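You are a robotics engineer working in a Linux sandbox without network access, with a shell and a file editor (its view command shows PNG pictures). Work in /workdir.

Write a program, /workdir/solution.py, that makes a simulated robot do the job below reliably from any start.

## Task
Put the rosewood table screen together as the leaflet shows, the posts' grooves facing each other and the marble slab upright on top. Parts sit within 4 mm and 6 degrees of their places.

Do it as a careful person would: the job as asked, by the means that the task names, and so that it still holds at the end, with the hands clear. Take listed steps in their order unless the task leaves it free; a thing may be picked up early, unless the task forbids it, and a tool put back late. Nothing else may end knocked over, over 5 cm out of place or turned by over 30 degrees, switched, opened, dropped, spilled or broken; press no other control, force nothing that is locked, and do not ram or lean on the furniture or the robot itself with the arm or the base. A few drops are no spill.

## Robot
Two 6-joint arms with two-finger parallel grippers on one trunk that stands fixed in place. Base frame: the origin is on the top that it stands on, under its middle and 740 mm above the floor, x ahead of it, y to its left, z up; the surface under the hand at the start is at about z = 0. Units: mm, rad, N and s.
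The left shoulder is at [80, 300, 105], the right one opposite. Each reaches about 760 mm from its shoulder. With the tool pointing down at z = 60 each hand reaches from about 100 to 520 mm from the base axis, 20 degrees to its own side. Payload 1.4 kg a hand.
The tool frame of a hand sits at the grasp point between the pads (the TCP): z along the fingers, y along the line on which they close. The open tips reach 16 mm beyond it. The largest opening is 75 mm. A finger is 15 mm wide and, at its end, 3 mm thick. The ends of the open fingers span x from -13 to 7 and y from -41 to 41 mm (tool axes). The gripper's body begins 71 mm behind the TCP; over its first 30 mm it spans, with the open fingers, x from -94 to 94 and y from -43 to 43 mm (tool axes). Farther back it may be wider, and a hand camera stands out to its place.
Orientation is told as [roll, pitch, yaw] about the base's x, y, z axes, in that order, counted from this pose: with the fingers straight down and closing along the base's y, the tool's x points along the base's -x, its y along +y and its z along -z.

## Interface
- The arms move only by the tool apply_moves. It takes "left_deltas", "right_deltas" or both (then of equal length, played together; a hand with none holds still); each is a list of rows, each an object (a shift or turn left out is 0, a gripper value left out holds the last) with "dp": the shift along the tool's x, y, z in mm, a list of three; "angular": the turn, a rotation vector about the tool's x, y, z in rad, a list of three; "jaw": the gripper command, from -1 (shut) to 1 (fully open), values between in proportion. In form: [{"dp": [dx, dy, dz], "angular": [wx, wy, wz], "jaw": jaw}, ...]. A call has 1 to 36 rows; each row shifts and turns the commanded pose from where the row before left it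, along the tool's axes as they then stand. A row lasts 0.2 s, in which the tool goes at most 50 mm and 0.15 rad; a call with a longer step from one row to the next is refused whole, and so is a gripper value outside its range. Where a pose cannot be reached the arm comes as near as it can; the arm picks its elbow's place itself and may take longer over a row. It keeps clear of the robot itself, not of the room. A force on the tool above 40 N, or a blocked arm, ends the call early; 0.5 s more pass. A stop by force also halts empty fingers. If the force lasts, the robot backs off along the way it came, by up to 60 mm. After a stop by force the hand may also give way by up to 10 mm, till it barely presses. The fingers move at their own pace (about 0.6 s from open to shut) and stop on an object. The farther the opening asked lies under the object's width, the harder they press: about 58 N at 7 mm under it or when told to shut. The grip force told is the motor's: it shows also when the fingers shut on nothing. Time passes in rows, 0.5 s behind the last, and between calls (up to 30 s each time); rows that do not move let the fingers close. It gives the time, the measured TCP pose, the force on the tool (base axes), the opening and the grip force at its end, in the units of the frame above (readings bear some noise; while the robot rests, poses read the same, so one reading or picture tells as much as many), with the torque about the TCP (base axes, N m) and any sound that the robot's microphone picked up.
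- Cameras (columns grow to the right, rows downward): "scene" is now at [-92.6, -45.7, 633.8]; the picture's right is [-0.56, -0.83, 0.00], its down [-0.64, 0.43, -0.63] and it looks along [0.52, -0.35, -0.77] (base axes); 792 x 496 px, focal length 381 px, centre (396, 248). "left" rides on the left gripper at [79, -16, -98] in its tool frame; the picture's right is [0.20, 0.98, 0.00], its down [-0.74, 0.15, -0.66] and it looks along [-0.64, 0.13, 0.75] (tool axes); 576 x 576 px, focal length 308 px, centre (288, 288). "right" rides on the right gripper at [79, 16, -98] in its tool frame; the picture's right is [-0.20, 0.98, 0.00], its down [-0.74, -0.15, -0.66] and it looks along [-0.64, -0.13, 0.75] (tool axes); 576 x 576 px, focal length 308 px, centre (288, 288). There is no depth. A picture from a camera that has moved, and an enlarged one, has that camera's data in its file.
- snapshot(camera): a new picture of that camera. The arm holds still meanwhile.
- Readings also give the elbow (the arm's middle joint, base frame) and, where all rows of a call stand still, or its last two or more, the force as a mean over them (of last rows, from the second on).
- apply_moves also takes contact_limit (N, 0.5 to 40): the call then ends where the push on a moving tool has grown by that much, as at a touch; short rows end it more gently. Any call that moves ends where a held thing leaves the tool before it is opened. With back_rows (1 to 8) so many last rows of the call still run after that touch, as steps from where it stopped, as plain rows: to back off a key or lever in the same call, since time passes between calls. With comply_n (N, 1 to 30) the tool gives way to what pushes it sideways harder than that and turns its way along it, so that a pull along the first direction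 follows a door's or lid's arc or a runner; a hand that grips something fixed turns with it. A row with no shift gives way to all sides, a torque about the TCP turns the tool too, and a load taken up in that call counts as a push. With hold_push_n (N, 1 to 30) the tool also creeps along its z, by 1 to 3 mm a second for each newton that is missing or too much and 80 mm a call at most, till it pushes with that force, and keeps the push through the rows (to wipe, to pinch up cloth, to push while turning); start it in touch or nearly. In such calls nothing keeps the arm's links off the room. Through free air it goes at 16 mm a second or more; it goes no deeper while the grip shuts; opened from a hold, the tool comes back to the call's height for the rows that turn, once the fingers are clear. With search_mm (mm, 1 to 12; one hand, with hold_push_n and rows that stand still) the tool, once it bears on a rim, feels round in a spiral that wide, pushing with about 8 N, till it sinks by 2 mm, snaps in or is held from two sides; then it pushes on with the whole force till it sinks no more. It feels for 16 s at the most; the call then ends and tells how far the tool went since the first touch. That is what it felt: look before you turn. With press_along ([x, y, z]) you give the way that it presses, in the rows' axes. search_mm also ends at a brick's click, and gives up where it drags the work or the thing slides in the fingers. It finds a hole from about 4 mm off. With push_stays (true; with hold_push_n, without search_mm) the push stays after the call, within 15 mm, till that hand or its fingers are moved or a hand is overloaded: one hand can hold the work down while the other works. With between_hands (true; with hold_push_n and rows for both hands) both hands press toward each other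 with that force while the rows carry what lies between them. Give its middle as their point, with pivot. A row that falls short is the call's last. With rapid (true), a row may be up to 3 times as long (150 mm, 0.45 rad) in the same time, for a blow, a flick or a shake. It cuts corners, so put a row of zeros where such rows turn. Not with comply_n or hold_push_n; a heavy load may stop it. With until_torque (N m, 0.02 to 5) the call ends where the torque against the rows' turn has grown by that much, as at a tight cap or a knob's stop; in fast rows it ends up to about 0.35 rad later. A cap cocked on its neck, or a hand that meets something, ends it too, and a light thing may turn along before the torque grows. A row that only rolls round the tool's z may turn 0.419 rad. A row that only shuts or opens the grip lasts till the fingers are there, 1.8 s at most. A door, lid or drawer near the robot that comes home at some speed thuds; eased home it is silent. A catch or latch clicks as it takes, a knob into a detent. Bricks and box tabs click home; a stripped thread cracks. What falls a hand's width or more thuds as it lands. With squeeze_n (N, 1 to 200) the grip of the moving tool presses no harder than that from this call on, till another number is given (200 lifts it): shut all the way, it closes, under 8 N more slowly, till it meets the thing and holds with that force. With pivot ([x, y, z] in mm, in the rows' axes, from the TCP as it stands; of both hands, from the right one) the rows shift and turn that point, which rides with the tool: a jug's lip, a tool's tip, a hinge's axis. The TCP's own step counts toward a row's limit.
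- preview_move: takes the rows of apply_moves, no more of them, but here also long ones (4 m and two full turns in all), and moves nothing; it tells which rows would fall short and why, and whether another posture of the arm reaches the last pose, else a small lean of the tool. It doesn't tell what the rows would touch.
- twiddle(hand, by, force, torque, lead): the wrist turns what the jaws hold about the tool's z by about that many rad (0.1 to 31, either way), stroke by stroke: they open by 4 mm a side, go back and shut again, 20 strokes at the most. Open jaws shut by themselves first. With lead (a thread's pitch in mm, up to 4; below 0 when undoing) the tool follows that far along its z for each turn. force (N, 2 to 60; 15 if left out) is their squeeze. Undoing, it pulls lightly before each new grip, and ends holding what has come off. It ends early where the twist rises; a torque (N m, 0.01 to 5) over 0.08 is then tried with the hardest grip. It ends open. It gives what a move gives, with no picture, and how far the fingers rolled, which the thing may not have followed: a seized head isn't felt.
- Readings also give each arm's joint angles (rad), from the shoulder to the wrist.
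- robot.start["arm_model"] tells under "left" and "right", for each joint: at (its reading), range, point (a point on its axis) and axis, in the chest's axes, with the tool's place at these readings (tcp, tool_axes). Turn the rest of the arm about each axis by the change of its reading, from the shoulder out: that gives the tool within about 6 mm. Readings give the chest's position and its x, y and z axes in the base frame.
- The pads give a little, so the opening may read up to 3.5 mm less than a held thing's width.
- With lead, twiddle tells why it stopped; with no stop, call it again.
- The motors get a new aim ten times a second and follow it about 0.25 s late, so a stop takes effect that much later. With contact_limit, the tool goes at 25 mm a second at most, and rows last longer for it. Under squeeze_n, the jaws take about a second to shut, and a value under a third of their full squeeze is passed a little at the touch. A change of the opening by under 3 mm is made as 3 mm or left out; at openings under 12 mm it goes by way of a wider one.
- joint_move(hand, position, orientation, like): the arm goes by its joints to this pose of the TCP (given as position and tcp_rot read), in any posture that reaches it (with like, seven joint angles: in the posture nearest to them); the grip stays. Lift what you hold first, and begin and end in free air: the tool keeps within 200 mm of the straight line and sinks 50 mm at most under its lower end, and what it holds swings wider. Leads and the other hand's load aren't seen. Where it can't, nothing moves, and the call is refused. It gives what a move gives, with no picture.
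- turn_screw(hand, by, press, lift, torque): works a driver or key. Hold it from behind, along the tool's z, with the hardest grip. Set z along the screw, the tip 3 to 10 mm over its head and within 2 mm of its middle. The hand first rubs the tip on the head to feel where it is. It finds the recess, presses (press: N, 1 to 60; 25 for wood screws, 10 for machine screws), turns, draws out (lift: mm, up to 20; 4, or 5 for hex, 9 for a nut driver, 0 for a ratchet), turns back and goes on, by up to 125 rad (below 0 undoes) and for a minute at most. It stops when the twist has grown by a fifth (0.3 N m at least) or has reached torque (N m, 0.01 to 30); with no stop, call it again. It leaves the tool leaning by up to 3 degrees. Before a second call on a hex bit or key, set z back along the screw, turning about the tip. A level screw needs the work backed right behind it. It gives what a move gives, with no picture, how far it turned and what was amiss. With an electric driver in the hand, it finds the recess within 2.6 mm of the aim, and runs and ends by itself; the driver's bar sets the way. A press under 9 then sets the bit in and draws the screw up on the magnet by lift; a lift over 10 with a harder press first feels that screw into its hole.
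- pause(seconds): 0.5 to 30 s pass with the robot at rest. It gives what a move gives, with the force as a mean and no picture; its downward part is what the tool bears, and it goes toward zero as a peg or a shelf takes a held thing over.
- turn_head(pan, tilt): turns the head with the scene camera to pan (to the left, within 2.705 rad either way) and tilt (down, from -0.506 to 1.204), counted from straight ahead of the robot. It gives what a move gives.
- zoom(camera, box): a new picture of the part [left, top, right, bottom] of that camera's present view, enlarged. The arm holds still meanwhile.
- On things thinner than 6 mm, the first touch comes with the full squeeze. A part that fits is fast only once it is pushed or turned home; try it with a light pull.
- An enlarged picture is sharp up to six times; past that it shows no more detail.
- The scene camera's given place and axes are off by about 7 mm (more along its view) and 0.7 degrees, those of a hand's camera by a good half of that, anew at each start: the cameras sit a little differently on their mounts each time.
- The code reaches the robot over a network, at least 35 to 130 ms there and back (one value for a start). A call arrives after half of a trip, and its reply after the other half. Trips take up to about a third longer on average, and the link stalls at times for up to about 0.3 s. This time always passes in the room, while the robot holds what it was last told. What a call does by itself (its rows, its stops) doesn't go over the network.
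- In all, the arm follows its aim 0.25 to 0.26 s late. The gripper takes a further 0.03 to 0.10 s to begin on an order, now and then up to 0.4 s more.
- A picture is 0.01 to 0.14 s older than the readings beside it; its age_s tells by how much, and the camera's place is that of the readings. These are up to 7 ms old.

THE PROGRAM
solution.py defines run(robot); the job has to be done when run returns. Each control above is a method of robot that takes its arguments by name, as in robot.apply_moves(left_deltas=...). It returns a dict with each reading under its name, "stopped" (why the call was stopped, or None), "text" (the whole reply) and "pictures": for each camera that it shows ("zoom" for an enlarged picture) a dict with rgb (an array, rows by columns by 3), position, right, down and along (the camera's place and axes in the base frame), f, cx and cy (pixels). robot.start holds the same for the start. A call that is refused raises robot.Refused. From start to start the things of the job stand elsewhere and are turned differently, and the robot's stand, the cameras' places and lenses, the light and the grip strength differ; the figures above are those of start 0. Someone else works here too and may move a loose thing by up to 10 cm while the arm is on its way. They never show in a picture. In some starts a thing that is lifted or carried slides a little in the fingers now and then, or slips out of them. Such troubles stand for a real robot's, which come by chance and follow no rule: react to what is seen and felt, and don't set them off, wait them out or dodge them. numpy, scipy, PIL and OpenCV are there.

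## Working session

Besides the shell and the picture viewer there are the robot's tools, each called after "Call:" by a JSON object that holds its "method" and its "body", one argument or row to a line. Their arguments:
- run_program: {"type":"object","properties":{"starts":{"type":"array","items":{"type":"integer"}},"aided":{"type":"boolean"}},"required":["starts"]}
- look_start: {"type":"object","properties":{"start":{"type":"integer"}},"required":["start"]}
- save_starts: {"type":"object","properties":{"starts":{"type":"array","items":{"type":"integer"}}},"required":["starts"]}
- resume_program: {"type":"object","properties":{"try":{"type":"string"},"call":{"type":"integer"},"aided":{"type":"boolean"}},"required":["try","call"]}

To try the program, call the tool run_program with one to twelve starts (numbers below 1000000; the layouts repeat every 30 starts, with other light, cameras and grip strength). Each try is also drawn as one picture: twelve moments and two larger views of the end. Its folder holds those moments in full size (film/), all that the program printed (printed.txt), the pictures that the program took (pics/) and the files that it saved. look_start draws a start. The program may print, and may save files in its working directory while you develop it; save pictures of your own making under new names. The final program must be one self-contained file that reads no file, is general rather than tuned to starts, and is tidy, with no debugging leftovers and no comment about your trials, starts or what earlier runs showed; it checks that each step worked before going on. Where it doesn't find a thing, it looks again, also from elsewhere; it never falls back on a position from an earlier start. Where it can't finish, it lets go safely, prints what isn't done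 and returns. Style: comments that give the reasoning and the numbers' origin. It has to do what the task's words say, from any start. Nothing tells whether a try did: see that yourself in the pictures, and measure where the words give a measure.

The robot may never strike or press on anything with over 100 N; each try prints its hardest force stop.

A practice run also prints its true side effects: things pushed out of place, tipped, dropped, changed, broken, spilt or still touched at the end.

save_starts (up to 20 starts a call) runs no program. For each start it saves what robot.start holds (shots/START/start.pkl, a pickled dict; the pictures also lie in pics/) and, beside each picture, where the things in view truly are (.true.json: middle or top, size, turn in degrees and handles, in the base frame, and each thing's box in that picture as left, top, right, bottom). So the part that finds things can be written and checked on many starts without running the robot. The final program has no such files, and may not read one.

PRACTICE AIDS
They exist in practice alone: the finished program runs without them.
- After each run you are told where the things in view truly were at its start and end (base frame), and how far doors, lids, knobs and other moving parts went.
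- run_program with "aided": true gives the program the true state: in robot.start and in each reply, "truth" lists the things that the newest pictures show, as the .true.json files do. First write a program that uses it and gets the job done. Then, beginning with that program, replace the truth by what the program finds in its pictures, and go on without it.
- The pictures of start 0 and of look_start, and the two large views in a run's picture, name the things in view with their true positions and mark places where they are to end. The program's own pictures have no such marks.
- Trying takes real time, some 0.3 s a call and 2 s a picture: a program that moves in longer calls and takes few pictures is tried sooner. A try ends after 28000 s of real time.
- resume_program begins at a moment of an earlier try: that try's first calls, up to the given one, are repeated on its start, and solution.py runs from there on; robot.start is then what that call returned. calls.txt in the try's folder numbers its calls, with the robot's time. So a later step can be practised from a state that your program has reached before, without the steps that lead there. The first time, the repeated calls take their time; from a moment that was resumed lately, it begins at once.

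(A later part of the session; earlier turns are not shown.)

```bash
cd /workdir; cat src/f_grasps.py; sed -n 1,330p src/g_plan.py
```

```text
# ---------------------------------------------------------------------------------------------
# Ways to hold each part
# ---------------------------------------------------------------------------------------------

# `pose` is the tool's in the part's frame.  A grasp that is not `square` serves only to lay a part elsewhere.
Grasp = namedtuple('Grasp', 'pose width opening cost square', defaults=[True])
TIP_HALF = 9.5         # half the width of a fingertip
TIP_CLEAR = 3.3        # left between a fingertip and what the part lies on


def grasp_at(tip, azimuth, tilt, width, cost=0.0, roll=0):
    """Grasp with the middle of the fingertips at this point of the part."""
    # The thin parts stand close together in the holder, so the fingers open less for them.
    opening = width + (12 if width < 10 else 16)
    return Grasp(shift(*tip) @ leaning(azimuth, tilt, roll) @ shift(3.5, 0, -17), width, opening, cost)


def tip_height(floor, tilt):
    return floor + TIP_CLEAR + TIP_HALF * abs(np.sin(tilt * DEG))


def post_grasps():
    grasps = []
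    for azimuth in (0, 90, 180, 270):
        half, width = (9, 20) if azimuth % 180 == 0 else (10, 18)
        # From the side: to raise a post that lies (the hand cannot be quite level over the
        # stand, hence the tilts below 90), or only to lay it down elsewhere.
        # The camera sees only up to 80 mm toward the tenon, and the mortise should be in view.
        sides = [(tilt, z, 0, max((z + 26) * np.sin(tilt * DEG) - 58, 0) / 4)
                 for tilt in (48, 55, 63, 72) for z in (34, 44, 55, 70)]
        sides += [(tilt, z, roll, 1.0 + abs(z - 55) / 25) for tilt in (70, 90, 110) for z in (15, 55, 100)
                  for roll in (0, 180) if (tilt, z, roll) != (70, 55, 0)]
        for tilt, z, roll, cost in sides:
            # Where no table is in the way, the fingers reach right past the post for a firmer hold.
            for past, extra in [(-tip_height(-half, 90 - tilt), 0.5)] + [(12, 0)] * (tilt < 70 and z < 60):
                tip = turn(Z, azimuth * DEG)[:3, :3] @ [past, 0, z]
                grasps.append(grasp_at(tip, azimuth, tilt, width, cost + extra, roll))
        # From above: to turn a post that stands.
        for tilt in (12, 24, 36, 48):
            tip = turn(Z, azimuth * DEG)[:3, :3] @ [tilt / 5, 0, POST_LENGTH - 26]
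            grasps.append(grasp_at(tip, azimuth, tilt, width, 0.5))
    return grasps


def bracket_grasps():
    """The fingers have to stay off the post, which is 1 mm from the straight edge.

    Either their sloping back edge is toward it, with the hand tilted so that this edge is
    upright, or their straight front edge is, with the camera above the post.  Where the holder
    allows neither, the bracket is stood on the table for a new grip.
    """
    table = (    # azimuth, places of the fingertips, tilts, cost
        (0, ((8, 20), (8, 30)), (0, 12, 24, 34, 42, 48, 55), 0.0),
        (0, ((3, 15),), (42, 48, 55), 1.0),
        (0, ((8, 40),), (-10, 0, 6, 12, 18, 24, 34, 42, 48, 55, 65, 75), 1.0),
        (0, ((12, 50),), (-10, 0, 8, 15, 22, 30), 1.5),
        (180, ((4.5, 20), (4.5, 30)), (-30, -20, -10, 0), 0.5),
        (180, ((6, 42),), (-50, -40, -30, -20, -10, 0, 10), 1.0),
        (180, ((8, 50),), (-15, -10, -5, 0, 5, 10), 1.5))
    return [grasp_at((x, 0, z), azimuth, tilt, 8, cost)
            for azimuth, tips, tilts, cost in table for x, z in tips for tilt in tilts]


def toppled_bracket_grasps():
    """On its edge it is taken by the faces; flat, by the waist or the neck, where its edges are parallel.

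    Tilts over 60 serve only to shift it.
    """
    places = ((6.2, 23, 23.6), (12.2, 47, 11.8))    # x and z of the fingertips, and the width there
    stances = ((51, 0), (55, 0), (59, 0), (44, 180), (48, 180), (52, 180), (68, 0), (90, 0), (90, 180), (110, 0))
    grasps = [grasp_at((x, side * -tip_height(-4, 90 - tilt), z + np.clip((tilt - 60) / 4, 0, 7)),
                       side * 90, tilt, width, 3.0, roll)
              for x, z, width in places for side in (1, -1) for tilt, roll in stances]
    grasps += [grasp_at((7, 0, 28), 0, tilt, 8, 3.0, roll) for tilt, roll in stances]
    return [grasp._replace(square=False) for grasp in grasps]


def bar_grasps(floor, width):
    """Panel and rail; held off the middle, the hand fits lower between the posts."""
    return [grasp_at((x, 0, tip_height(floor, tilt)), 0, tilt, width, abs(x) / 30)
            for tilt in (-15, 0, 8, 15, 22, 30, 40) for x in (-48, -36, -24, -12, 0)]


def toppled_panel_grasps():
    """No finger gets under it, so it is stood on end by its long edges, and from there upright by its faces."""
    edges = [grasp_at((x, 0, tip_height(0, tilt)), 0, tilt, PANEL_HEIGHT, abs(x) / 60 + (55 - tilt) / 15, roll)
             for tilt in (0, 35, 45, 55) for x in (0, -30, -60) for roll in (0, 180)]
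    faces = [grasp_at((-30, 0, tip_height(0, tilt)), 0, tilt, 8, 0.0, roll) for tilt in (40, 50, 60) for roll in (0, 180)]
    edges = [grasp._replace(pose=inverse(FLAT) @ grasp.pose, opening=PANEL_HEIGHT + 10) for grasp in edges]
    return [grasp._replace(square=False) for grasp in edges + faces]


def leaning_rail_grasps():
    """A hand that leans outward reaches farther; the pads then hold the rail by two of its edges."""
    return [Grasp(shift(z=12) @ turn(X, lean * DEG) @ shift(z=-8) @ grasp_at((0, 0, tip_height(0, tilt)), 0, tilt, 18).pose,
                  20.0, 34.0, 4.0, False) for tilt in (0, 20, 35) for lean in (-12, 12)]


def slab_grasps():
    """Over its centre of mass, as deep as the palm allows; so high up the hand has to lean."""
    return [grasp_at((x, 0, SLAB_HEIGHT - depth), 0, tilt, 14, (12 - x) / 10) for x, depth, tilt in (
        (12, 26, 34), (12, 26, 42), (12, 25, 50), (12, 22, 58), (-6, 20, 70), (-10, 17, 82))]


def stand_grasps():
    """By the middle of the beam, which is over its centre of mass."""
    return [grasp_at((0, 0, tip_height(5, tilt)), 0, tilt, 17.6, abs(tilt) / 30) for tilt in (-15, 0, 20, 35)]


def from_both_ends(grasps):
    return grasps + [grasp._replace(pose=HALF_TURN @ grasp.pose) for grasp in grasps]


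GRASPS = {'post': post_grasps(), 'bracket': bracket_grasps() + toppled_bracket_grasps(),
          'panel': from_both_ends(bar_grasps(HOLDER_TOP - SLOTS['panel'][2, 3], 8)) + toppled_panel_grasps(),
          'rail': from_both_ends(bar_grasps(0, 18) + leaning_rail_grasps()),
          'slab': from_both_ends(slab_grasps()),
          'stand': from_both_ends(stand_grasps())}
# With a post in it the stand is dragged by the end of a foot, or by the beam while there is room.
DRAG_GRASPS = GRASPS['stand'] + from_both_ends([grasp_at((x, -42, tip_height(1, tilt)), 90, tilt, 28, 2.0)
                                                for x in (-POST_X, POST_X) for tilt in (44, 52)])


# ---------------------------------------------------------------------------------------------
# Where an arm has room
# ---------------------------------------------------------------------------------------------

TIGHT = 2.5            # least clearance of a hand that creeps, guided by a close look
ROOMY = 18.0           # clearance on the way: a moving arm trails its aim and cuts corners
SLACK_NOW, SLACK_LATER = 0.07, 0.13    # rad to spare in the joints, now and for later steps
WALL = 3000.0
DETOURS = np.array([(0, 0, 40), (0, 0, 90), (0, 0, 150), (60, 0, 40), (-60, 0, 40), (0, 60, 40), (0, -60, 40),
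                    (40, 90, 120), (40, -90, 120)])    # shifts of the hand that may lead round an obstacle


def grown(points, margin):
    """Outline from above of the points, with a margin round it."""
    angles = np.arange(16 if margin else 1) * np.pi / 8
    points = points[:, None, :2] + margin * np.c_[np.cos(angles), np.sin(angles)]
    return cv2.convexHull(points.reshape(-1, 2).astype(np.float32))[:, 0]


def prisms_of(bodies, margin=0.0):
    """Outline from above and height of each solid."""
    solids = [apply(pose, solid) for body, pose in bodies for solid in body.solids]
    return [(grown(solid, margin), solid[:, 2].max() + margin) for solid in solids]


def bodies_of(scene, without=()):
    return [(shape_of(name), pose) for name, pose in scene.items() if name not in without]


def open_skin(side, grasp):
    return hand_skin(side, grasp.opening)


def laden_skin(side, grasp, name):
    return np.vstack([hand_skin(side, grasp.width), apply(inverse(grasp.pose), shape_of(name).skin)])


class Space:
    """Obstacles as a relief with 1 mm cells.  Nothing here overhangs, so up is always free.

    `terraces` are nested outlines with the height that is to be kept inside them; outside the
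    first there is wall.  `arm` is the linkage that is to move among the obstacles.
    """

    def __init__(self, prisms, terraces=(), arm=None):
        self.prisms, self.terraces, self.arm = sorted(prisms, key=lambda prism: prism[1]), terraces, arm
        outlines = np.vstack([outline for outline, _ in terraces or prisms])
        self.origin = outlines.min(0) - 45
        self.size = (outlines.max(0) + 45 - self.origin).astype(int)
        self.reliefs = {}

    def relief(self, margin):
        """Heights in tenths of a millimetre, grown by the margin."""
        if margin not in self.reliefs:
            heights = np.full(self.size[::-1], 10 * (WALL if self.terraces else -WALL), np.int16)
            for outline, top in self.terraces:
                cv2.fillConvexPoly(heights, (outline - self.origin).astype(np.int32), 10 * (top + margin))
            for outline, top in self.prisms:
                outline = np.round((outline - self.origin) * 8).astype(np.int32)
                cv2.fillConvexPoly(heights, outline, 10 * float(top + margin), shift=3)
                cv2.polylines(heights, [outline], True, 10 * float(top + margin), int(2 * margin), shift=3)
            self.reliefs[margin] = heights
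        return self.reliefs[margin]

    def clear(self, points, margin, table=True):
        """Whether all points (along the last axis but one) keep the margin, also from the table."""
        x = np.clip(points[..., 0] + (0.5 - self.origin[0]), 0, self.size[0] - 1).astype(int)
        y = np.clip(points[..., 1] + (0.5 - self.origin[1]), 0, self.size[1] - 1).astype(int)
        heights = self.relief(margin)[y, x] / 10
        return (points[..., 2] > (np.maximum(heights, margin) if table else heights)).all(-1)

    def tightness(self, side, grasp, hand):
        """Cost of how near the hand, shut or open, comes to anything."""
        skin = apply(hand, np.vstack([hand_skin(side, grasp.width), open_skin(side, grasp)]))
        cost = np.inf
        for margin, then in ((TIGHT, 3.0), (4.0, 1.0), (6.5, 0.0)):
            if skin[:, 2].min() < TIGHT or not self.clear(skin, margin, table=False):
                break
            cost = then
        return cost

    def fits(self, q, skin, margin, table=True, arm_margin=ROOMY):
        """Whether the arm, with these points on its tool, is in reach and clear, for each row of q."""
        # To be held back does no harm, so for a pick in a tight spot it may be risked.
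        good = (slack(q) > 0.03) & ~self.arm.guarded(q, min(2 * margin - 7, 10))
        links = self.arm.links(q[good])
        arm = np.concatenate([apply(links[link], LINKS[link].skin[::3]) for link in (2, 3)], 1)
        good[good] = self.clear(apply(links[-1], skin), margin, table) & self.clear(arm, max(margin, arm_margin))
        return good

    def strain(self, hands, rise, least):
        """Cost of reaching each of these tool poses and of rising from it; infinite if impossible."""
        spare = np.minimum(*(slack(self.arm.joints(shift(z=z) @ hands)) for z in (0, rise)))
        far = np.linalg.norm(hands[..., :2, 3] - self.arm.base[:2, 3], axis=-1)
        # Far out the arm is softer and less exact.  Keeping to one arm saves getting to know the other.
        cost = 20 * np.maximum(0.28 - spare, 0) + np.maximum(far - 420, 0) / 80 + 0.5 * (self.arm.side == 'left')
        return np.where(spare > least, cost, np.inf)

    def reach(self, grasp, poses, rise, least, margin):
        """Cost of holding a part at each of many poses; the check of the clearance is coarse."""
        hands = poses @ grasp.pose
        cost = self.strain(hands, rise, least)
        good = np.isfinite(cost)
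        skin = open_skin(self.arm.side, grasp)[::17]
        good[good] = self.fits(self.arm.joints(hands[good]), skin, margin, table=False)
        return np.where(good, cost + grasp.cost, np.inf)

    def way_out(self, hand, skin):
        """Shifts to the corners of a way from a tight spot into free air, or None."""
        way = self.straight_way(hand, skin)
        if way is not None:
            return way[None]
        if self.fits(self.arm.joints(shift(z=[4]) @ hand), skin, TIGHT - 0.5)[0]:
            for rise in (40 * UP, 64 * UP):
                way = self.straight_way(shift(*rise) @ hand, skin)
                if way is not None:
                    return np.array([rise, rise + way])
        return None

    def straight_way(self, hand, skin):
        """The shift along a short straight way into free air, or None."""
        # The fingers close along a level line, and slide off a part at right angles to it.
        level = apply(turn(Z, np.array([0, 4, 1, 3, 5, 7, 2, 6]) * np.pi / 4), np.cross(hand[None, :3, 1], UP))[:, 0]
        ways = [UP] + [unit(way + rise * UP) for rise in (1.5, 0.5, 0) for way in level]
        found = []
        for way in ways:
            steps = np.arange(1, 45)[:, None] * 4.0 * way
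            q = self.arm.joints(shift(*steps.T) @ hand)
            for k in range(1, min([len(steps)] + [end for end, _ in found]), 2):
                if slack(q[k]) < 0.05 or not self.fits(q[k - 1:k + 1], skin, TIGHT - 0.5).all():
                    break
                if self.fits(q[k:k + 1], skin, ROOMY + 2)[0]:
                    found.append((k - 8, steps[k]))    # a later way has to be 30 mm shorter to win
                    break
        return found[-1][1] if found else None

    def route(self, start, goal, skin, margin):
        """Joint angles of the corners of the shortest free way through some likely postures, or None."""
        ends = np.clip([start, goal], JOINT_LOW + 0.04, JOINT_HIGH - 0.04)    # either may be at a limit
        aside = self.arm.joints(shift(*DETOURS.T)[:, None] @ self.arm.tool(ends)).reshape(-1, 6)
        reared = [q + share * (np.r_[q[0], PARKED[1:4], q[4:]] - q) for q in ends for share in (0.35, 0.7, 1)]
        lifted = [q - [0, shoulder, elbow, 0, 0, 0] for q in ends
                  for shoulder, elbow in ((0.15, 0), (0.3, 0), (0.5, 0), (0.3, -0.1), (0.6, -0.15), (0, 0.2))]
        nodes = np.vstack([aside, reared, lifted, *(np.r_[q[0], PARKED[1:]] for q in ends)])
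        nodes = np.vstack([ends, nodes[self.fits(nodes, skin, margin) & (slack(nodes) > 0.05)]])
        lengths = np.linalg.norm((nodes[:, None] - nodes) * [1, 1, 1, 0.6, 0.5, 0.3], axis=2) + 0.1

        @functools.cache
        def free(i, j):
            way = self.arm.between(nodes[i], nodes[j], 12)
            return all(self.fits(way[k::4], skin, margin, arm_margin=margin).all() for k in (2, 0, 1, 3))

        # Checking a leg is slow, so only those of the shortest way are checked, and struck out.
        while (onward := dijkstra(lengths, indices=1, return_predecessors=True)[1])[0] >= 0:
            path = [0]
            while path[-1] != 1:
                path.append(onward[path[-1]])
            blocked = next((leg for leg in zip(path, path[1:]) if not free(*leg)), None)
            if blocked is None:
                return [*nodes[path[1:-1]], goal]
            lengths[blocked] = lengths[blocked[::-1]] = np.inf
        return None


def inside(outline, points):
    normals = (np.roll(outline, -1, 0) - outline)[:, ::-1] * [-1, 1]
    return (points[..., :2] @ normals.T >= (outline * normals).sum(1)).all(-1)


class Room:
    """What is not part of the job: the robot's fixed parts, the resting arm, other kits and walls."""

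    def __init__(self, belief, parked, first_reach):
        self.belief, self.parked, self.first_reach = belief, parked, first_reach
        self.known = np.zeros((0, 3))
        self.limits = self.top = self.terraces = None

    def widen(self, scene):
        """Table and room are convex, so all is safe that lies between things known to be safe."""
        middle = np.mean([pose[:3, 3] for name, pose in scene.items() if kind_of(name) != 'leaflet'], 0)
        for name, pose in scene.items():
            if kind_of(name) != 'leaflet':
                self.known = np.vstack([self.known, apply(pose, shape_of(name).corners)])
            elif abs(inverse(pose)[0] @ [*middle, 1]) < 340:    # not the leaflet of the next kit
                self.known = np.vstack([self.known, apply(pose, box((-210, 210), [0], [0]))])
        # The robot stands on the table, too.  The things lie well inside the table's rim.
        feet = np.clip(self.known, [30, -300, 0], [30, 300, 0])
        points = np.vstack([self.known, feet])
        self.top = grown(points, 45)
        # A robot is set up where it can turn about: its elbows stand out by 190 mm.
        turrets = np.array([arm.base[:3, 3] for arm in NOMINAL.values()])
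        self.limits = grown(np.vstack([grown(points, 170), grown(self.first_reach, 30), grown(turrets, 215)]), 0)
        # Beyond this kit's place stands another: small blocks nearby, a column farther off.
        self.terraces = [(self.limits, 150.0), (grown(points, 170), 40.0), (self.top, -WALL)]

    def farther_out(self, side):
        """The resting posture, turned away from the other arm as far as the room is known to be free."""
        best, outward = self.parked[side], np.sign(NOMINAL[side].base[1, 3])
        for yaw in np.arange(best[0] * outward + 0.1, 0.85, 0.1):
            q = np.r_[yaw * outward, best[1:]]
            if not all(inside(self.limits, apply(pose, body.corners)).all()
                       for body, pose in NOMINAL[side].bodies(q, WIDEST)):
                break
            best = q
        return best

    def spots(self, step):
        """A grid of poses on the table, within good reach of an arm."""
        places = np.mgrid[100:560:step, -640:640:step].reshape(2, -1).T
        away = np.min([np.linalg.norm(places - arm.base[:2, 3], axis=1) for arm in NOMINAL.values()], 0)
        places = places[inside(self.top, places) & (away < 440)]
        return (shift(*places.T)[:, None] @ turn(Z, np.arange(0, 360, 15) * DEG)).reshape(-1, 4, 4)

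    def space(self, side, bodies):
        """The space for this arm, or for a thing on the table (side None)."""
        resting = [piece for other in SIDES if side not in (None, other)
                   for piece in self.belief.linkage(other).bodies(self.parked[other], WIDEST)]
        # The robot holds an arm back when it comes within some 28 mm of the other.
        prisms = prisms_of(bodies + self.belief.fixed_bodies()) + prisms_of(resting, 28.0)
        return Space(prisms, self.terraces, side and self.belief.linkage(side))


# ---------------------------------------------------------------------------------------------
# Planning.  Costs are on one scale, on which an extra pick and place is ten.
# ---------------------------------------------------------------------------------------------

HOVER = 8.0            # height over the mouth of a seat at which a part is lined up
LIFT_OUT = SLOT_DEPTH + HOVER
EXTRA_MOVE = 10.0
TOPPLING = ('bracket', 'panel')
# Degrees by which the hand may lean sideways, as the pads will square the part up: away from the
# slab, which stands right beside the panel, or toward a part at the limit of its reach.
LEANS = {'panel': (0, 5, -5, 7, -7, 9, -9)}
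# Heights from which a bar may slide home by itself, as the hand cannot always follow between the posts.
# The panel always does: pushed down with a tenon beside its groove, it would wedge 16 mm above its seat.
DROPS = {'panel': range(24, 33, 4), 'rail': range(0, 37, 4)}
OUT_OF_REACH = 35.0    # a seat for which the stand will have to be dragged, with its parts in it

# One pick and place.  `hand` is the tool's pose at the pick and `goal` the part's at the end, both
# in the base frame; the part is let go `drop` above the goal, which lies in `seat`, if in any.
# `ways` lead into free air: from the pick, from the lifted part, from the entry and from the goal.
Move = namedtuple('Move', 'name side grasp hand goal seat drop ways', defaults=[None])
NO_MOVE = (np.inf, None)


def entry_of(name, pose, seated):
    """Where a part waits before it goes down to this pose; a bracket also keeps off its post."""
    kind = kind_of(name)
    if not seated:
        return shift(z=LIFT_OUT) @ pose
    return shift(z=TRAVEL[kind] + HOVER) @ pose @ shift(x=-4.0 * (kind == 'bracket'))


def frame_of(seats):
    """The stand with parts in these seats, in its own frame."""
    return Space(prisms_of(bodies_of({'stand': np.eye(4), **{seat: SEATS[seat] for seat in seats}})))


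def free_ways(*ends):
    """The ways into free air from these (space, pose of the hand, skin); None if one is blocked."""
    ways = []
    for space, hand, skin in ends:
        ways.append(space.way_out(hand, skin))
        if ways[-1] is None:
            return None
    return ways


def cheapest(options):
    """Tuples that begin with a cost: the finite ones, cheapest first."""
    return sorted((option for option in options if np.isfinite(option[0])), key=lambda option: option[0])


class Planner:
    """Finds the next move for one state of the work.

    `scene` has the poses of all things; `standing` tells which part stands in which seat, and
    `filled` which of these seats are done (a post may stand in its mortise but face wrongly).
    A way to hold a thing is a `key`, (side, number of the grasp); `failed` lists the
    (name, side, grasp) that have led to trouble.
    """

    def __init__(self, room, scene, standing, filled, failed):
        self.room, self.standing, self.filled, self.failed = room, standing, filled, failed
        self.scene = {**scene, **{standing[seat]: scene['stand'] @ SEATS[seat] for seat in filled}}
        self.assembly = frozenset(['stand', *standing.values()])
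        self.low = frozenset(name for name in scene if kind_of(name) in ('post', 'rail')) - self.assembly
        self.spaces, self.known_picks, self.known_ways = {}, {}, {}
        self.to_fill = sorted((seat for seat in SEATS if seat not in filled), key=lambda seat: seat not in standing)
        # The leaflet's order is kept, but the seats of one kind may be filled in any order.
        self.next_seats = [seat for seat in self.to_fill if kind_of(seat) == kind_of(self.to_fill[0])]
        if self.to_fill[0] in standing:
            del self.next_seats[1:]

    def moved(self, name, goal):
        """The planner for the same state with one thing elsewhere."""
        change, family = goal @ inverse(self.scene[name]), self.assembly if name == 'stand' else [name]
        scene = {other: change @ pose if other in family else pose for other, pose in self.scene.items()}
        return Planner(self.room, scene, self.standing, self.filled, self.failed)

    def space(self, side, without=frozenset()):
        if (side, without) not in self.spaces:
            self.spaces[side, without] = self.room.space(side, bodies_of(self.scene, without))
        return self.spaces[side, without]

    def parts_for(self, seat):
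        if seat in self.standing:
            return [self.standing[seat]]
        return [name for name in self.scene if kind_of(name) == kind_of(seat) and name not in self.assembly]

    def gone_by(self, seat):
        """The things that will have left their present places by this seat's turn."""
        return frozenset(name for name in self.scene if kind_of(name) in ORDER[:ORDER.index(kind_of(seat))])

    def toppled(self, name):
        return kind_of(name) in TOPPLING and self.scene[name][2, Z] < 0.7

    def suits(self, name, grasp):
        """A part that stands would tip out of the shallow grips that are meant for a toppled one."""
        if self.toppled(name):
            return not (grasp.square and name == 'panel')    # on end, these would have the hand level
        return grasp.square or kind_of(name) not in TOPPLING

    def picks(self, name, gone=frozenset()):
        """{key: (cost, tool pose)} for taking a thing from where it is."""
        if (name, gone) in self.known_picks:
            return self.known_picks[name, gone]
        found = self.known_picks[name, gone] = {}
        toppled = self.toppled(name)
        leans = np.array([0] if toppled or name in self.assembly else LEANS.get(kind_of(name), [0]))
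```

```bash
cd /workdir; sed -n 331,610p src/g_plan.py
```

```text
        poses = self.scene[name] @ (PANEL_TURNS if toppled and name == 'panel' else [np.eye(4)])
        grasps = [(number, grasp) for number, grasp in enumerate(GRASPS[kind_of(name)]) if self.suits(name, grasp)]
        for side, (number, grasp), pose in itertools.product(SIDES, grasps, poses):
            space, key = self.space(side, gone | {name}), (side, number)
            hand = pose @ grasp.pose
            pads = shift(*(hand @ shift(z=10))[:3, 3]) @ turn(Z, np.arctan2(hand[1, 1], hand[0, 1]) - np.pi / 2)
            raised = shift(z=(grasp.opening / 2 + 4) * np.abs(leans) * DEG)    # the lower finger keeps its height
            hands = raised @ pads @ turn(X, leans * DEG) @ inverse(pads) @ hand
            costs = space.strain(hands, LIFT_OUT + 12, SLACK_NOW) + np.abs(leans) / 2
            costs += sum(6 * np.exp(-np.dot(gap(grasp.pose, tried[2].pose), [1 / 30, 1 / (20 * DEG)]))
                         for tried in self.failed if tried[:2] == (name, side))
            for cost, hand in cheapest(zip(costs, hands)):
                if cost < found.get(key, NO_MOVE)[0]:
                    cost += space.tightness(side, grasp, hand)
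                    if cost < found.get(key, NO_MOVE)[0]:
                        found[key] = cost, hand
        return found

    def rest_of(self, name, as_it_lies=False):
        """How a thing can be set down on the table for a new grip; None if it cannot."""
        kind = kind_of(name)
        if kind not in RESTS or name in self.standing.values():
            return None
        if kind == 'panel':
            now = np.abs(self.scene[name][2, [Z, X, Y]]).argmax()
            return RESTS[kind][now - 1 + as_it_lies] if now else None
        # A post stays on the side it lies on: the fingers cannot get under it to roll it.
        rests = RESTS[kind][:None if as_it_lies or kind == 'post' else 1]
        return max(rests, key=lambda rest: rest[2, :3] @ self.scene[name][2, :3])

    def table_keys(self, name, as_it_lies=False):
        """The ways to hold a thing that keep the hand off the table when it rests there."""
        rest = self.rest_of(name, as_it_lies)
        return [(side, number) for side in SIDES for number, grasp in enumerate(GRASPS[kind_of(name)])
                if rest is not None and apply(rest @ grasp.pose, open_skin(side, grasp))[:, 2].min() > TIGHT]

    def beginnings(self, name, gone):
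        """{key: rough cost} of getting a thing into the hand, at once or with a new grip."""
        if self.toppled(name):
            gone |= self.assembly    # the stand may have to make room for the hand
        costs = {key: cost for key, (cost, _) in self.picks(name, gone).items()}
        extra = EXTRA_MOVE * (2.0 if kind_of(name) == 'bracket' else 1.2)    # a standing bracket may topple
        return {**{key: extra + min(costs.values(), default=np.inf) for key in self.table_keys(name)}, **costs}

    def holds(self, seat, pose, present, stands, keys, least):
        """{key: (cost for each pose of the stand, drop)} for holding a part at a pose on the stand."""
        kind, frame, found = kind_of(seat), frame_of(present), {}
        for side, number in keys:
            grasp, space = GRASPS[kind][number], self.space(side, self.assembly | self.gone_by(seat) | self.low)
            for drop in DROPS.get(kind, [0]) if grasp.square else ():
                end = shift(z=drop) @ pose
                tight = frame.tightness(side, grasp, end @ grasp.pose)
                if np.isfinite(tight):
                    cost = space.reach(grasp, stands @ end, TRAVEL[kind] + HOVER + 14 - drop, least, 100 * least)
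                    found[side, number] = cost + tight + drop / 6, drop
                    break
        return found

    def endings(self, seat, present, stands, keys, least):
        """Options (cost for each pose of the stand, key, pose on the stand, drop) for a seat."""
        kind = kind_of(seat)
        poses = [(SEATS[seat] @ symmetry, 0.0) for symmetry in SYMMETRIES[kind]]
        if kind == 'post' and seat not in self.standing:
            # A hand that has raised a post is on its groove's side, where the other post may be.
            # The tenon is square, so the post can be set in facing away and turned afterwards.
            tops = [(side, n) for side in SIDES for n, grasp in enumerate(GRASPS[kind]) if grasp.pose[2, 3] > 105]
            right = self.holds(seat, SEATS[seat], present, stands, tops, least)
            for wrong in SEATS[seat] @ turn(Z, np.array([90, -90, 180]) * DEG):
                twists = [cost + right[key][0] for key, (cost, _) in
                          self.holds(seat, wrong, present, stands, right, least).items()]
                if twists:
                    poses.append((wrong, EXTRA_MOVE + np.min(twists, 0)))
        return [(cost + extra, key, pose, drop) for pose, extra in poses
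                for key, (cost, drop) in self.holds(seat, pose, present, stands, keys, least).items()]

    def ways_out(self, name, key):
        """The ways into free air from a pick, for the open hand and the laden one; None if blocked."""
        if (name, key) not in self.known_ways:
            side, grasp, hand = key[0], GRASPS[kind_of(name)][key[1]], self.picks(name)[key][1]
            lifted = entry_of(name, hand @ inverse(grasp.pose), name in self.standing.values()) @ grasp.pose
            self.known_ways[name, key] = free_ways(
                (self.space(side), hand, open_skin(side, grasp)),
                (self.space(side, frozenset([name])), lifted, laden_skin(side, grasp, name)))
        return self.known_ways[name, key]

    def takeable(self, name, options, count):
        """The first few options (cost, key, ...) whose picks have a way out."""
        return itertools.islice((option for option in options if self.ways_out(name, option[1])), count)

    def first_passable(self, name, options, seat, helps=bool):
        """(cost, move) for the cheapest of the options (cost, key, goal, drop) that has free ways."""
        for cost, key, goal, drop in self.takeable(name, cheapest(options), 16):
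            side, grasp, hand = key[0], GRASPS[kind_of(name)][key[1]], self.picks(name)[key][1]
            during, laden = self.space(side, frozenset([name])), laden_skin(side, grasp, name)
            after = self.room.space(side, bodies_of({**self.scene, name: goal}))
            entry = entry_of(name, goal, bool(seat)) @ grasp.pose
            ways_in = free_ways((during, entry, laden),
                                (after, shift(z=drop) @ goal @ grasp.pose, open_skin(side, grasp)))
            if ways_in:
                move = Move(name, side, grasp, hand, goal, seat, drop, self.ways_out(name, key) + ways_in)
                lifted = entry_of(name, hand @ inverse(grasp.pose), name in self.standing.values()) @ grasp.pose
                start, end = (during.arm.joints(shift(*way[-1]) @ at) for way, at in zip(move.ways[1:3], (lifted, entry)))
                if during.route(start, end, laden[::5], 12.0) and helps(move):
                    return cost, move
        return NO_MOVE

    def is_free(self, name, poses, margin, without=frozenset()):
        """Whether the table is free for a thing at each of these poses."""
        skin = apply(poses, shape_of(name).skin[::5])
        return (self.space(None, without | {name}).clear(skin, margin, table=False)
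                & inside(self.room.top, skin[:, ::5]).all(1))

    def at_table(self, name, key, poses):
        space = self.space(key[0], frozenset([name]))
        return space.reach(GRASPS[kind_of(name)][key[1]], poses, LIFT_OUT + 12, SLACK_LATER, 14.0)

    def lay(self, name, poses, then, helps=bool, as_it_lies=False):
        """(cost, move) that sets a thing down at one of the poses; `then` is what follows on each."""
        poses, then, options = poses[np.isfinite(then)], then[np.isfinite(then)], []
        keys = set(self.table_keys(name, as_it_lies))
        picks = [(cost, key) for key, (cost, _) in self.picks(name).items() if key in keys]
        # Beside the best spot another good one is offered, as a spot may turn out to be walled in.
        random = np.random.default_rng(len(self.failed))
        for cost, key in picks if len(poses) else ():
            costs = cost + self.at_table(name, key, poses) + then
            other = (costs + random.uniform(0, 4, len(poses))).argmin()
            options += [(costs[k], key, poses[k], 0) for k in {costs.argmin(), other}]
        return self.first_passable(name, options, None, helps)

    def relay(self, name, worth, future, helps=bool, as_it_lies=False):
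        """(cost, move) that sets a thing down where it can be taken with a better grip.

        `worth` tells for each key what the rest costs; `future` is the planner for that time.
        """
        rest = self.rest_of(name, as_it_lies)
        wanted = cheapest((worth.get(key, np.inf), key) for key in self.table_keys(name, as_it_lies)
                          if self.moved(name, rest).suits(name, GRASPS[kind_of(name)][key[1]]))
        wanted = [(cost, key) for cost, key in wanted if cost <= wanted[:12][-1][0]]
        if not wanted:
            return NO_MOVE
        poses = self.room.spots(30) @ rest
        poses = poses[self.is_free(name, poses, 25.0) & future.is_free(name, poses, 25.0)]
        then = np.min([cost + future.at_table(name, key, poses) for cost, key in wanted], 0)
        far = np.linalg.norm(poses[:, :3, 3] - self.scene[name][:3, 3], axis=1)
        if kind_of(name) in TOPPLING:    # should it topple, it has to be picked up from there
            then += sum(1.5 * ~self.is_free(name, poses, margin) for margin in (55.0, 85.0))
        return self.lay(name, poses, EXTRA_MOVE + then + far / 150, helps, as_it_lies)

    def options_for(self, seat, present):
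        """Options (cost, key, goal, drop) for a seat with the stand where it is, and the best for each key."""
        stand, names = self.scene['stand'], self.parts_for(seat)
        keys = {key for name in names for key in [*self.picks(name), *self.table_keys(name)]}
        options = cheapest((cost[0], key, stand @ pose, drop) for cost, key, pose, drop in
                           self.endings(seat, present, stand[None], sorted(keys), SLACK_NOW))
        return options, {key: cost for cost, key, _, _ in reversed(options)}

    def set_in(self, name, seat, options):
        """(cost, move) that takes a part straight to a seat by one of these options."""
        picks = self.picks(name)
        return self.first_passable(name, [(picks[key][0] + cost, key, *more)
                                          for cost, key, *more in options if key in picks], seat)

    def part_move(self):
        """The best move that brings a next part toward its seat with the stand where it is, or None."""
        tasks, seats = [], self.next_seats
        if not self.standing:
            # The bare stand is the same after half a turn; the order of its two seats matters.
            seats = [seats[self.outlook(self.scene['stand'] @ BOTH_WAYS, SLACK_NOW + 0.02).argmin()]]
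        for seat in seats:
            options, worth = self.options_for(seat, [other for other in self.standing if other != seat])
            tasks += [(options[0][0], name, seat, options, worth) for name in self.parts_for(seat) if options]
        best = NO_MOVE
        for least, name, seat, options, _ in cheapest(tasks):
            if least < best[0]:
                best = min(best, self.set_in(name, seat, options), key=lambda found: found[0])
        for least, name, seat, options, worth in cheapest(tasks):
            if least + 1.5 * EXTRA_MOVE < best[0]:
                cost, move = self.relay(name, worth, self,
                                        lambda move: self.moved(name, move.goal).set_in(name, seat, options)[1])
                if cost + 0.5 * EXTRA_MOVE < best[0]:
                    return move
        fallen = next(filter(self.toppled, self.parts_for(seats[0])), None)
        return best[1] or fallen and (self.raise_up(fallen) or self.raise_up(fallen, as_it_lies=True))

    def raise_up(self, name, as_it_lies=False):
        """A move that brings a toppled part to its next rest, or lays it where that can be done; or None."""
        keys = self.moved(name, self.rest_of(name, as_it_lies)).table_keys(name)
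        return self.relay(name, dict.fromkeys(keys, 0.0), self,
                          lambda move: not as_it_lies or self.moved(name, move.goal).raise_up(name), as_it_lies)[1]

    def outlook(self, stands, least):
        """Cost of the rest of the job for each pose of the stand."""
        total, can_go_on, present = 0, False, list(self.filled)
        for seat in self.to_fill:
            starts = [self.beginnings(name, self.gone_by(seat)) for name in self.parts_for(seat)]
            options = self.endings(seat, present, stands, sorted({key for start in starts for key in start}), least)
            # Any of the loose parts may be the one that is left for this seat.
            cost = np.mean([np.min([np.full(len(stands), OUT_OF_REACH)] + [start[key] + cost for cost, key, _, _ in options
                                                                          if key in start], 0) for start in starts], 0)
            total, present = total + cost, present + [seat]
            can_go_on |= (cost < OUT_OF_REACH) & (seat in self.next_seats[:4 if self.standing else 1])
        return np.where(can_go_on, total, np.inf)

    def better_places(self, go_on_here):
        """Poses for the stand that are worth the move, their costs, and the things that lie there."""
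        here, stands = self.scene['stand'], self.room.spots(20)
        stands = stands[self.is_free('stand', stands, 14.0, self.assembly | self.low)]
        skin = apply(stands, SHAPES['stand'].skin[::5])
        blocks = {name: ~Space(prisms_of([(shape_of(name), self.scene[name])])).clear(skin, 14.0, table=False)
                  for name in self.low}
        offsets = inverse(here) @ stands
        effort = np.linalg.norm(offsets[:, :2, 3], axis=1) / 100 + np.abs(np.arctan2(offsets[:, 1, 0], offsets[:, 0, 0]))
        costs = self.outlook(stands, SLACK_LATER) + EXTRA_MOVE * (1 + sum(blocks.values()))
        costs += effort * (4.0 if self.standing else 0.2)
        for name in filter(self.toppled, self.parts_for(self.next_seats[0])):    # the hand needs room round it
            costs += np.maximum(250 - np.linalg.norm(stands[:, :2, 3] - self.scene[name][:2, 3], axis=1), 0) / 6
        worthwhile = costs < (self.outlook(here @ BOTH_WAYS, SLACK_NOW + 0.02).min() if go_on_here else np.inf)
        order = np.argsort(costs)[:worthwhile.sum()]
        return stands[order], costs[order], [[name for name in blocks if blocks[name][k]] for k in order]

    def lift_stand(self, goal):
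        """The first move that carries the bare stand to the goal, or None."""
        goals = goal @ BOTH_WAYS
        worth = {key: self.at_table('stand', key, goals).min() for key in self.table_keys('stand')}
        return self.lay('stand', goals, np.zeros(2))[1] or self.relay(
            'stand', worth, self, lambda move: self.moved('stand', move.goal).lay('stand', goals, np.zeros(2))[1])[1]

    def drag_stand(self, goal):
        """The first of at most three moves that drag the stand with its parts to the goal, or None."""
        start, frame = self.scene['stand'], Space(prisms_of(bodies_of({seat: SEATS[seat] for seat in self.standing})))
        way = np.concatenate([start[None], straight(start, goal, 10, 0.05)])
        if not self.is_free('stand', way[2:], 4.0, self.assembly).all():
            return None
        legs = [(self.space(side, self.assembly).reach(grasp, way, 20.0, SLACK_NOW + 0.03, 8.0)
                 + frame.tightness(side, grasp, grasp.pose), side, grasp) for side in SIDES for grasp in DRAG_GRASPS]
        at, first = 0, None
        for _ in range(3):
            ends = [at + np.isinf(np.append(costs[at:], np.inf)).argmax() - 1 for costs, _, _ in legs]
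            best = max(range(len(legs)), key=lambda k: (ends[k], -legs[k][0][at:ends[k] + 1].max(initial=0)))
            if ends[best] <= at:
                return None
            at, (_, side, grasp) = ends[best], legs[best]
            first = first or Move('stand', side, grasp, start @ grasp.pose, way[at], None, 0)
            if at == len(way) - 1:
                ways = free_ways(*((state.space(first.side), state.scene['stand'] @ first.grasp.pose, open_skin(*first[1:3]))
                                   for state in (self, self.moved('stand', first.goal))))
                return ways and first._replace(ways=[ways[0], None, None, ways[1]])
        return None

    def next_move(self, may_move_stand):
        """The best move now, or None.  Once it bears a part the stand is moved only if it has to be."""
        move = self.part_move()
        if move and (self.standing or not may_move_stand):
            return move
        tried = []
        for goal, _, in_the_way in zip(*self.better_places(bool(move))):
            if len(tried) > 25:
                break
            if any(far < 25 and angle < 0.2 for far, angle in (gap(goal, other) for other in tried)):
                continue
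            tried.append(goal)
            future = self.moved('stand', goal)
            if in_the_way:
                seat = next(seat for seat in self.to_fill if kind_of(seat) == kind_of(in_the_way[0]))
                first = self.relay(in_the_way[0], future.options_for(seat, list(self.filled))[1], future)[1]
            else:
                first = self.drag_stand(goal) if self.standing else self.lift_stand(goal)
            if first and (in_the_way or future.part_move()):
                return first
        return move
```

```bash
cd /workdir; grep -n -i "LEAN\|MOVE\|move" runs/056_start157/printed.txt | cut -c1-170 | head -80; cat src/c_body.py | sed -n 1,60p
```

```text
# ---------------------------------------------------------------------------------------------
# The robot's body.  Link lengths and joint ranges are those of robot.start["arm_model"]; the
# angles here are counted as yaw, shoulder, elbow, wrist pitch, wrist side and roll.
# ---------------------------------------------------------------------------------------------

SIDES = ('right', 'left')
WIDEST = 75.0
JOINT_LOW = np.array([-2.58, -1.536, 0.035, -1.536, -1.536, -2.059])
JOINT_HIGH = np.array([2.58, 2.059, 3.054, 1.536, 1.536, 2.059])
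JOINT_AXES = (Z, Y, Y, Y, X, Z)
SHOULDER, UPPER_ARM, FOREARM, WRIST_DROP = (20.0, 105.0), 264.0, (245.0, 60.0), 74.0
WRIST_TO_TCP = np.array([44.0, 0, 166.25])
PARKED = np.array([0, -0.35, 1.4, 1.4, 0, 0])    # drawn in, with the hand 300 mm up
FINGERS_DOWN = turn(Y, np.pi)    # the tool's orientation at roll, pitch and yaw 0


class Linkage:
    """An arm's kinematics, given where its base stands and what its joint readings are off by.

    Joint readings `q` and poses may also be arrays of them.
    """

    def __init__(self, side, base, offsets=0.0):
        self.side, self.base, self.offsets = side, base, offsets

    def links(self, q):
        """Poses of turret, upper arm, forearm, the three wrist links and the tool."""
        q = q + self.offsets
        turret = self.base @ turn(Z, q[..., 0])
        upper = turret @ shift(SHOULDER[0], 0, SHOULDER[1]) @ turn(Y, q[..., 1])
        fore = upper @ shift(z=UPPER_ARM) @ turn(Y, q[..., 2] - np.pi / 2)
        pitch = fore @ shift(FOREARM[0], 0, FOREARM[1]) @ turn(Y, q[..., 3] - np.pi / 2)
        sway = pitch @ shift(z=-WRIST_DROP) @ turn(X, q[..., 4])
        roll = sway @ turn(Z, q[..., 5])
        return turret, upper, fore, pitch, sway, roll, roll @ FINGERS_DOWN @ shift(*WRIST_TO_TCP)

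    def tool(self, q):
        return self.links(q)[-1]

    def joints(self, pose):
        """Joint readings for a pose of the tool; NaN where it is too near or too far."""
        pose = inverse(self.base) @ pose
        rotation = pose[..., :3, :3]
        x, y, z = np.moveaxis(pose[..., :3, 3] - rotation @ WRIST_TO_TCP, -1, 0)
        yaw = np.arctan2(y, x)
        cos, sin = np.cos(yaw)[..., None], np.sin(yaw)[..., None]
        outward = cos * rotation[..., 0, :] + sin * rotation[..., 1, :]
        sideways = cos * rotation[..., 1, :] - sin * rotation[..., 0, :]
        sway = np.arcsin(np.clip(sideways[..., 2], -1, 1))
        pitch = np.arctan2(-outward[..., 2], -rotation[..., 2, 2])
        roll = np.arctan2(-sideways[..., 0], sideways[..., 1])
        out = np.hypot(x, y) - SHOULDER[0] + WRIST_DROP * np.sin(pitch)
        up = z - SHOULDER[1] + WRIST_DROP * np.cos(pitch)
        fore, span = np.hypot(*FOREARM), np.hypot(out, up)
        # Nearly stretched, or with the wrist close to the turret's axis, the arm is hard to steer.
        span = np.where((span < 0.985 * (UPPER_ARM + fore)) & (np.hypot(x, y) > 110), span, np.nan)
        at_shoulder = np.clip((UPPER_ARM ** 2 + span ** 2 - fore ** 2) / (2 * UPPER_ARM * span), -1, 1)
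        at_elbow = np.clip((UPPER_ARM ** 2 + fore ** 2 - span ** 2) / (2 * UPPER_ARM * fore), -1, 1)
        shoulder = np.arctan2(out, up) - np.arccos(at_shoulder)
        elbow = np.pi - np.arccos(at_elbow) + np.arctan2(FOREARM[1], FOREARM[0])
```

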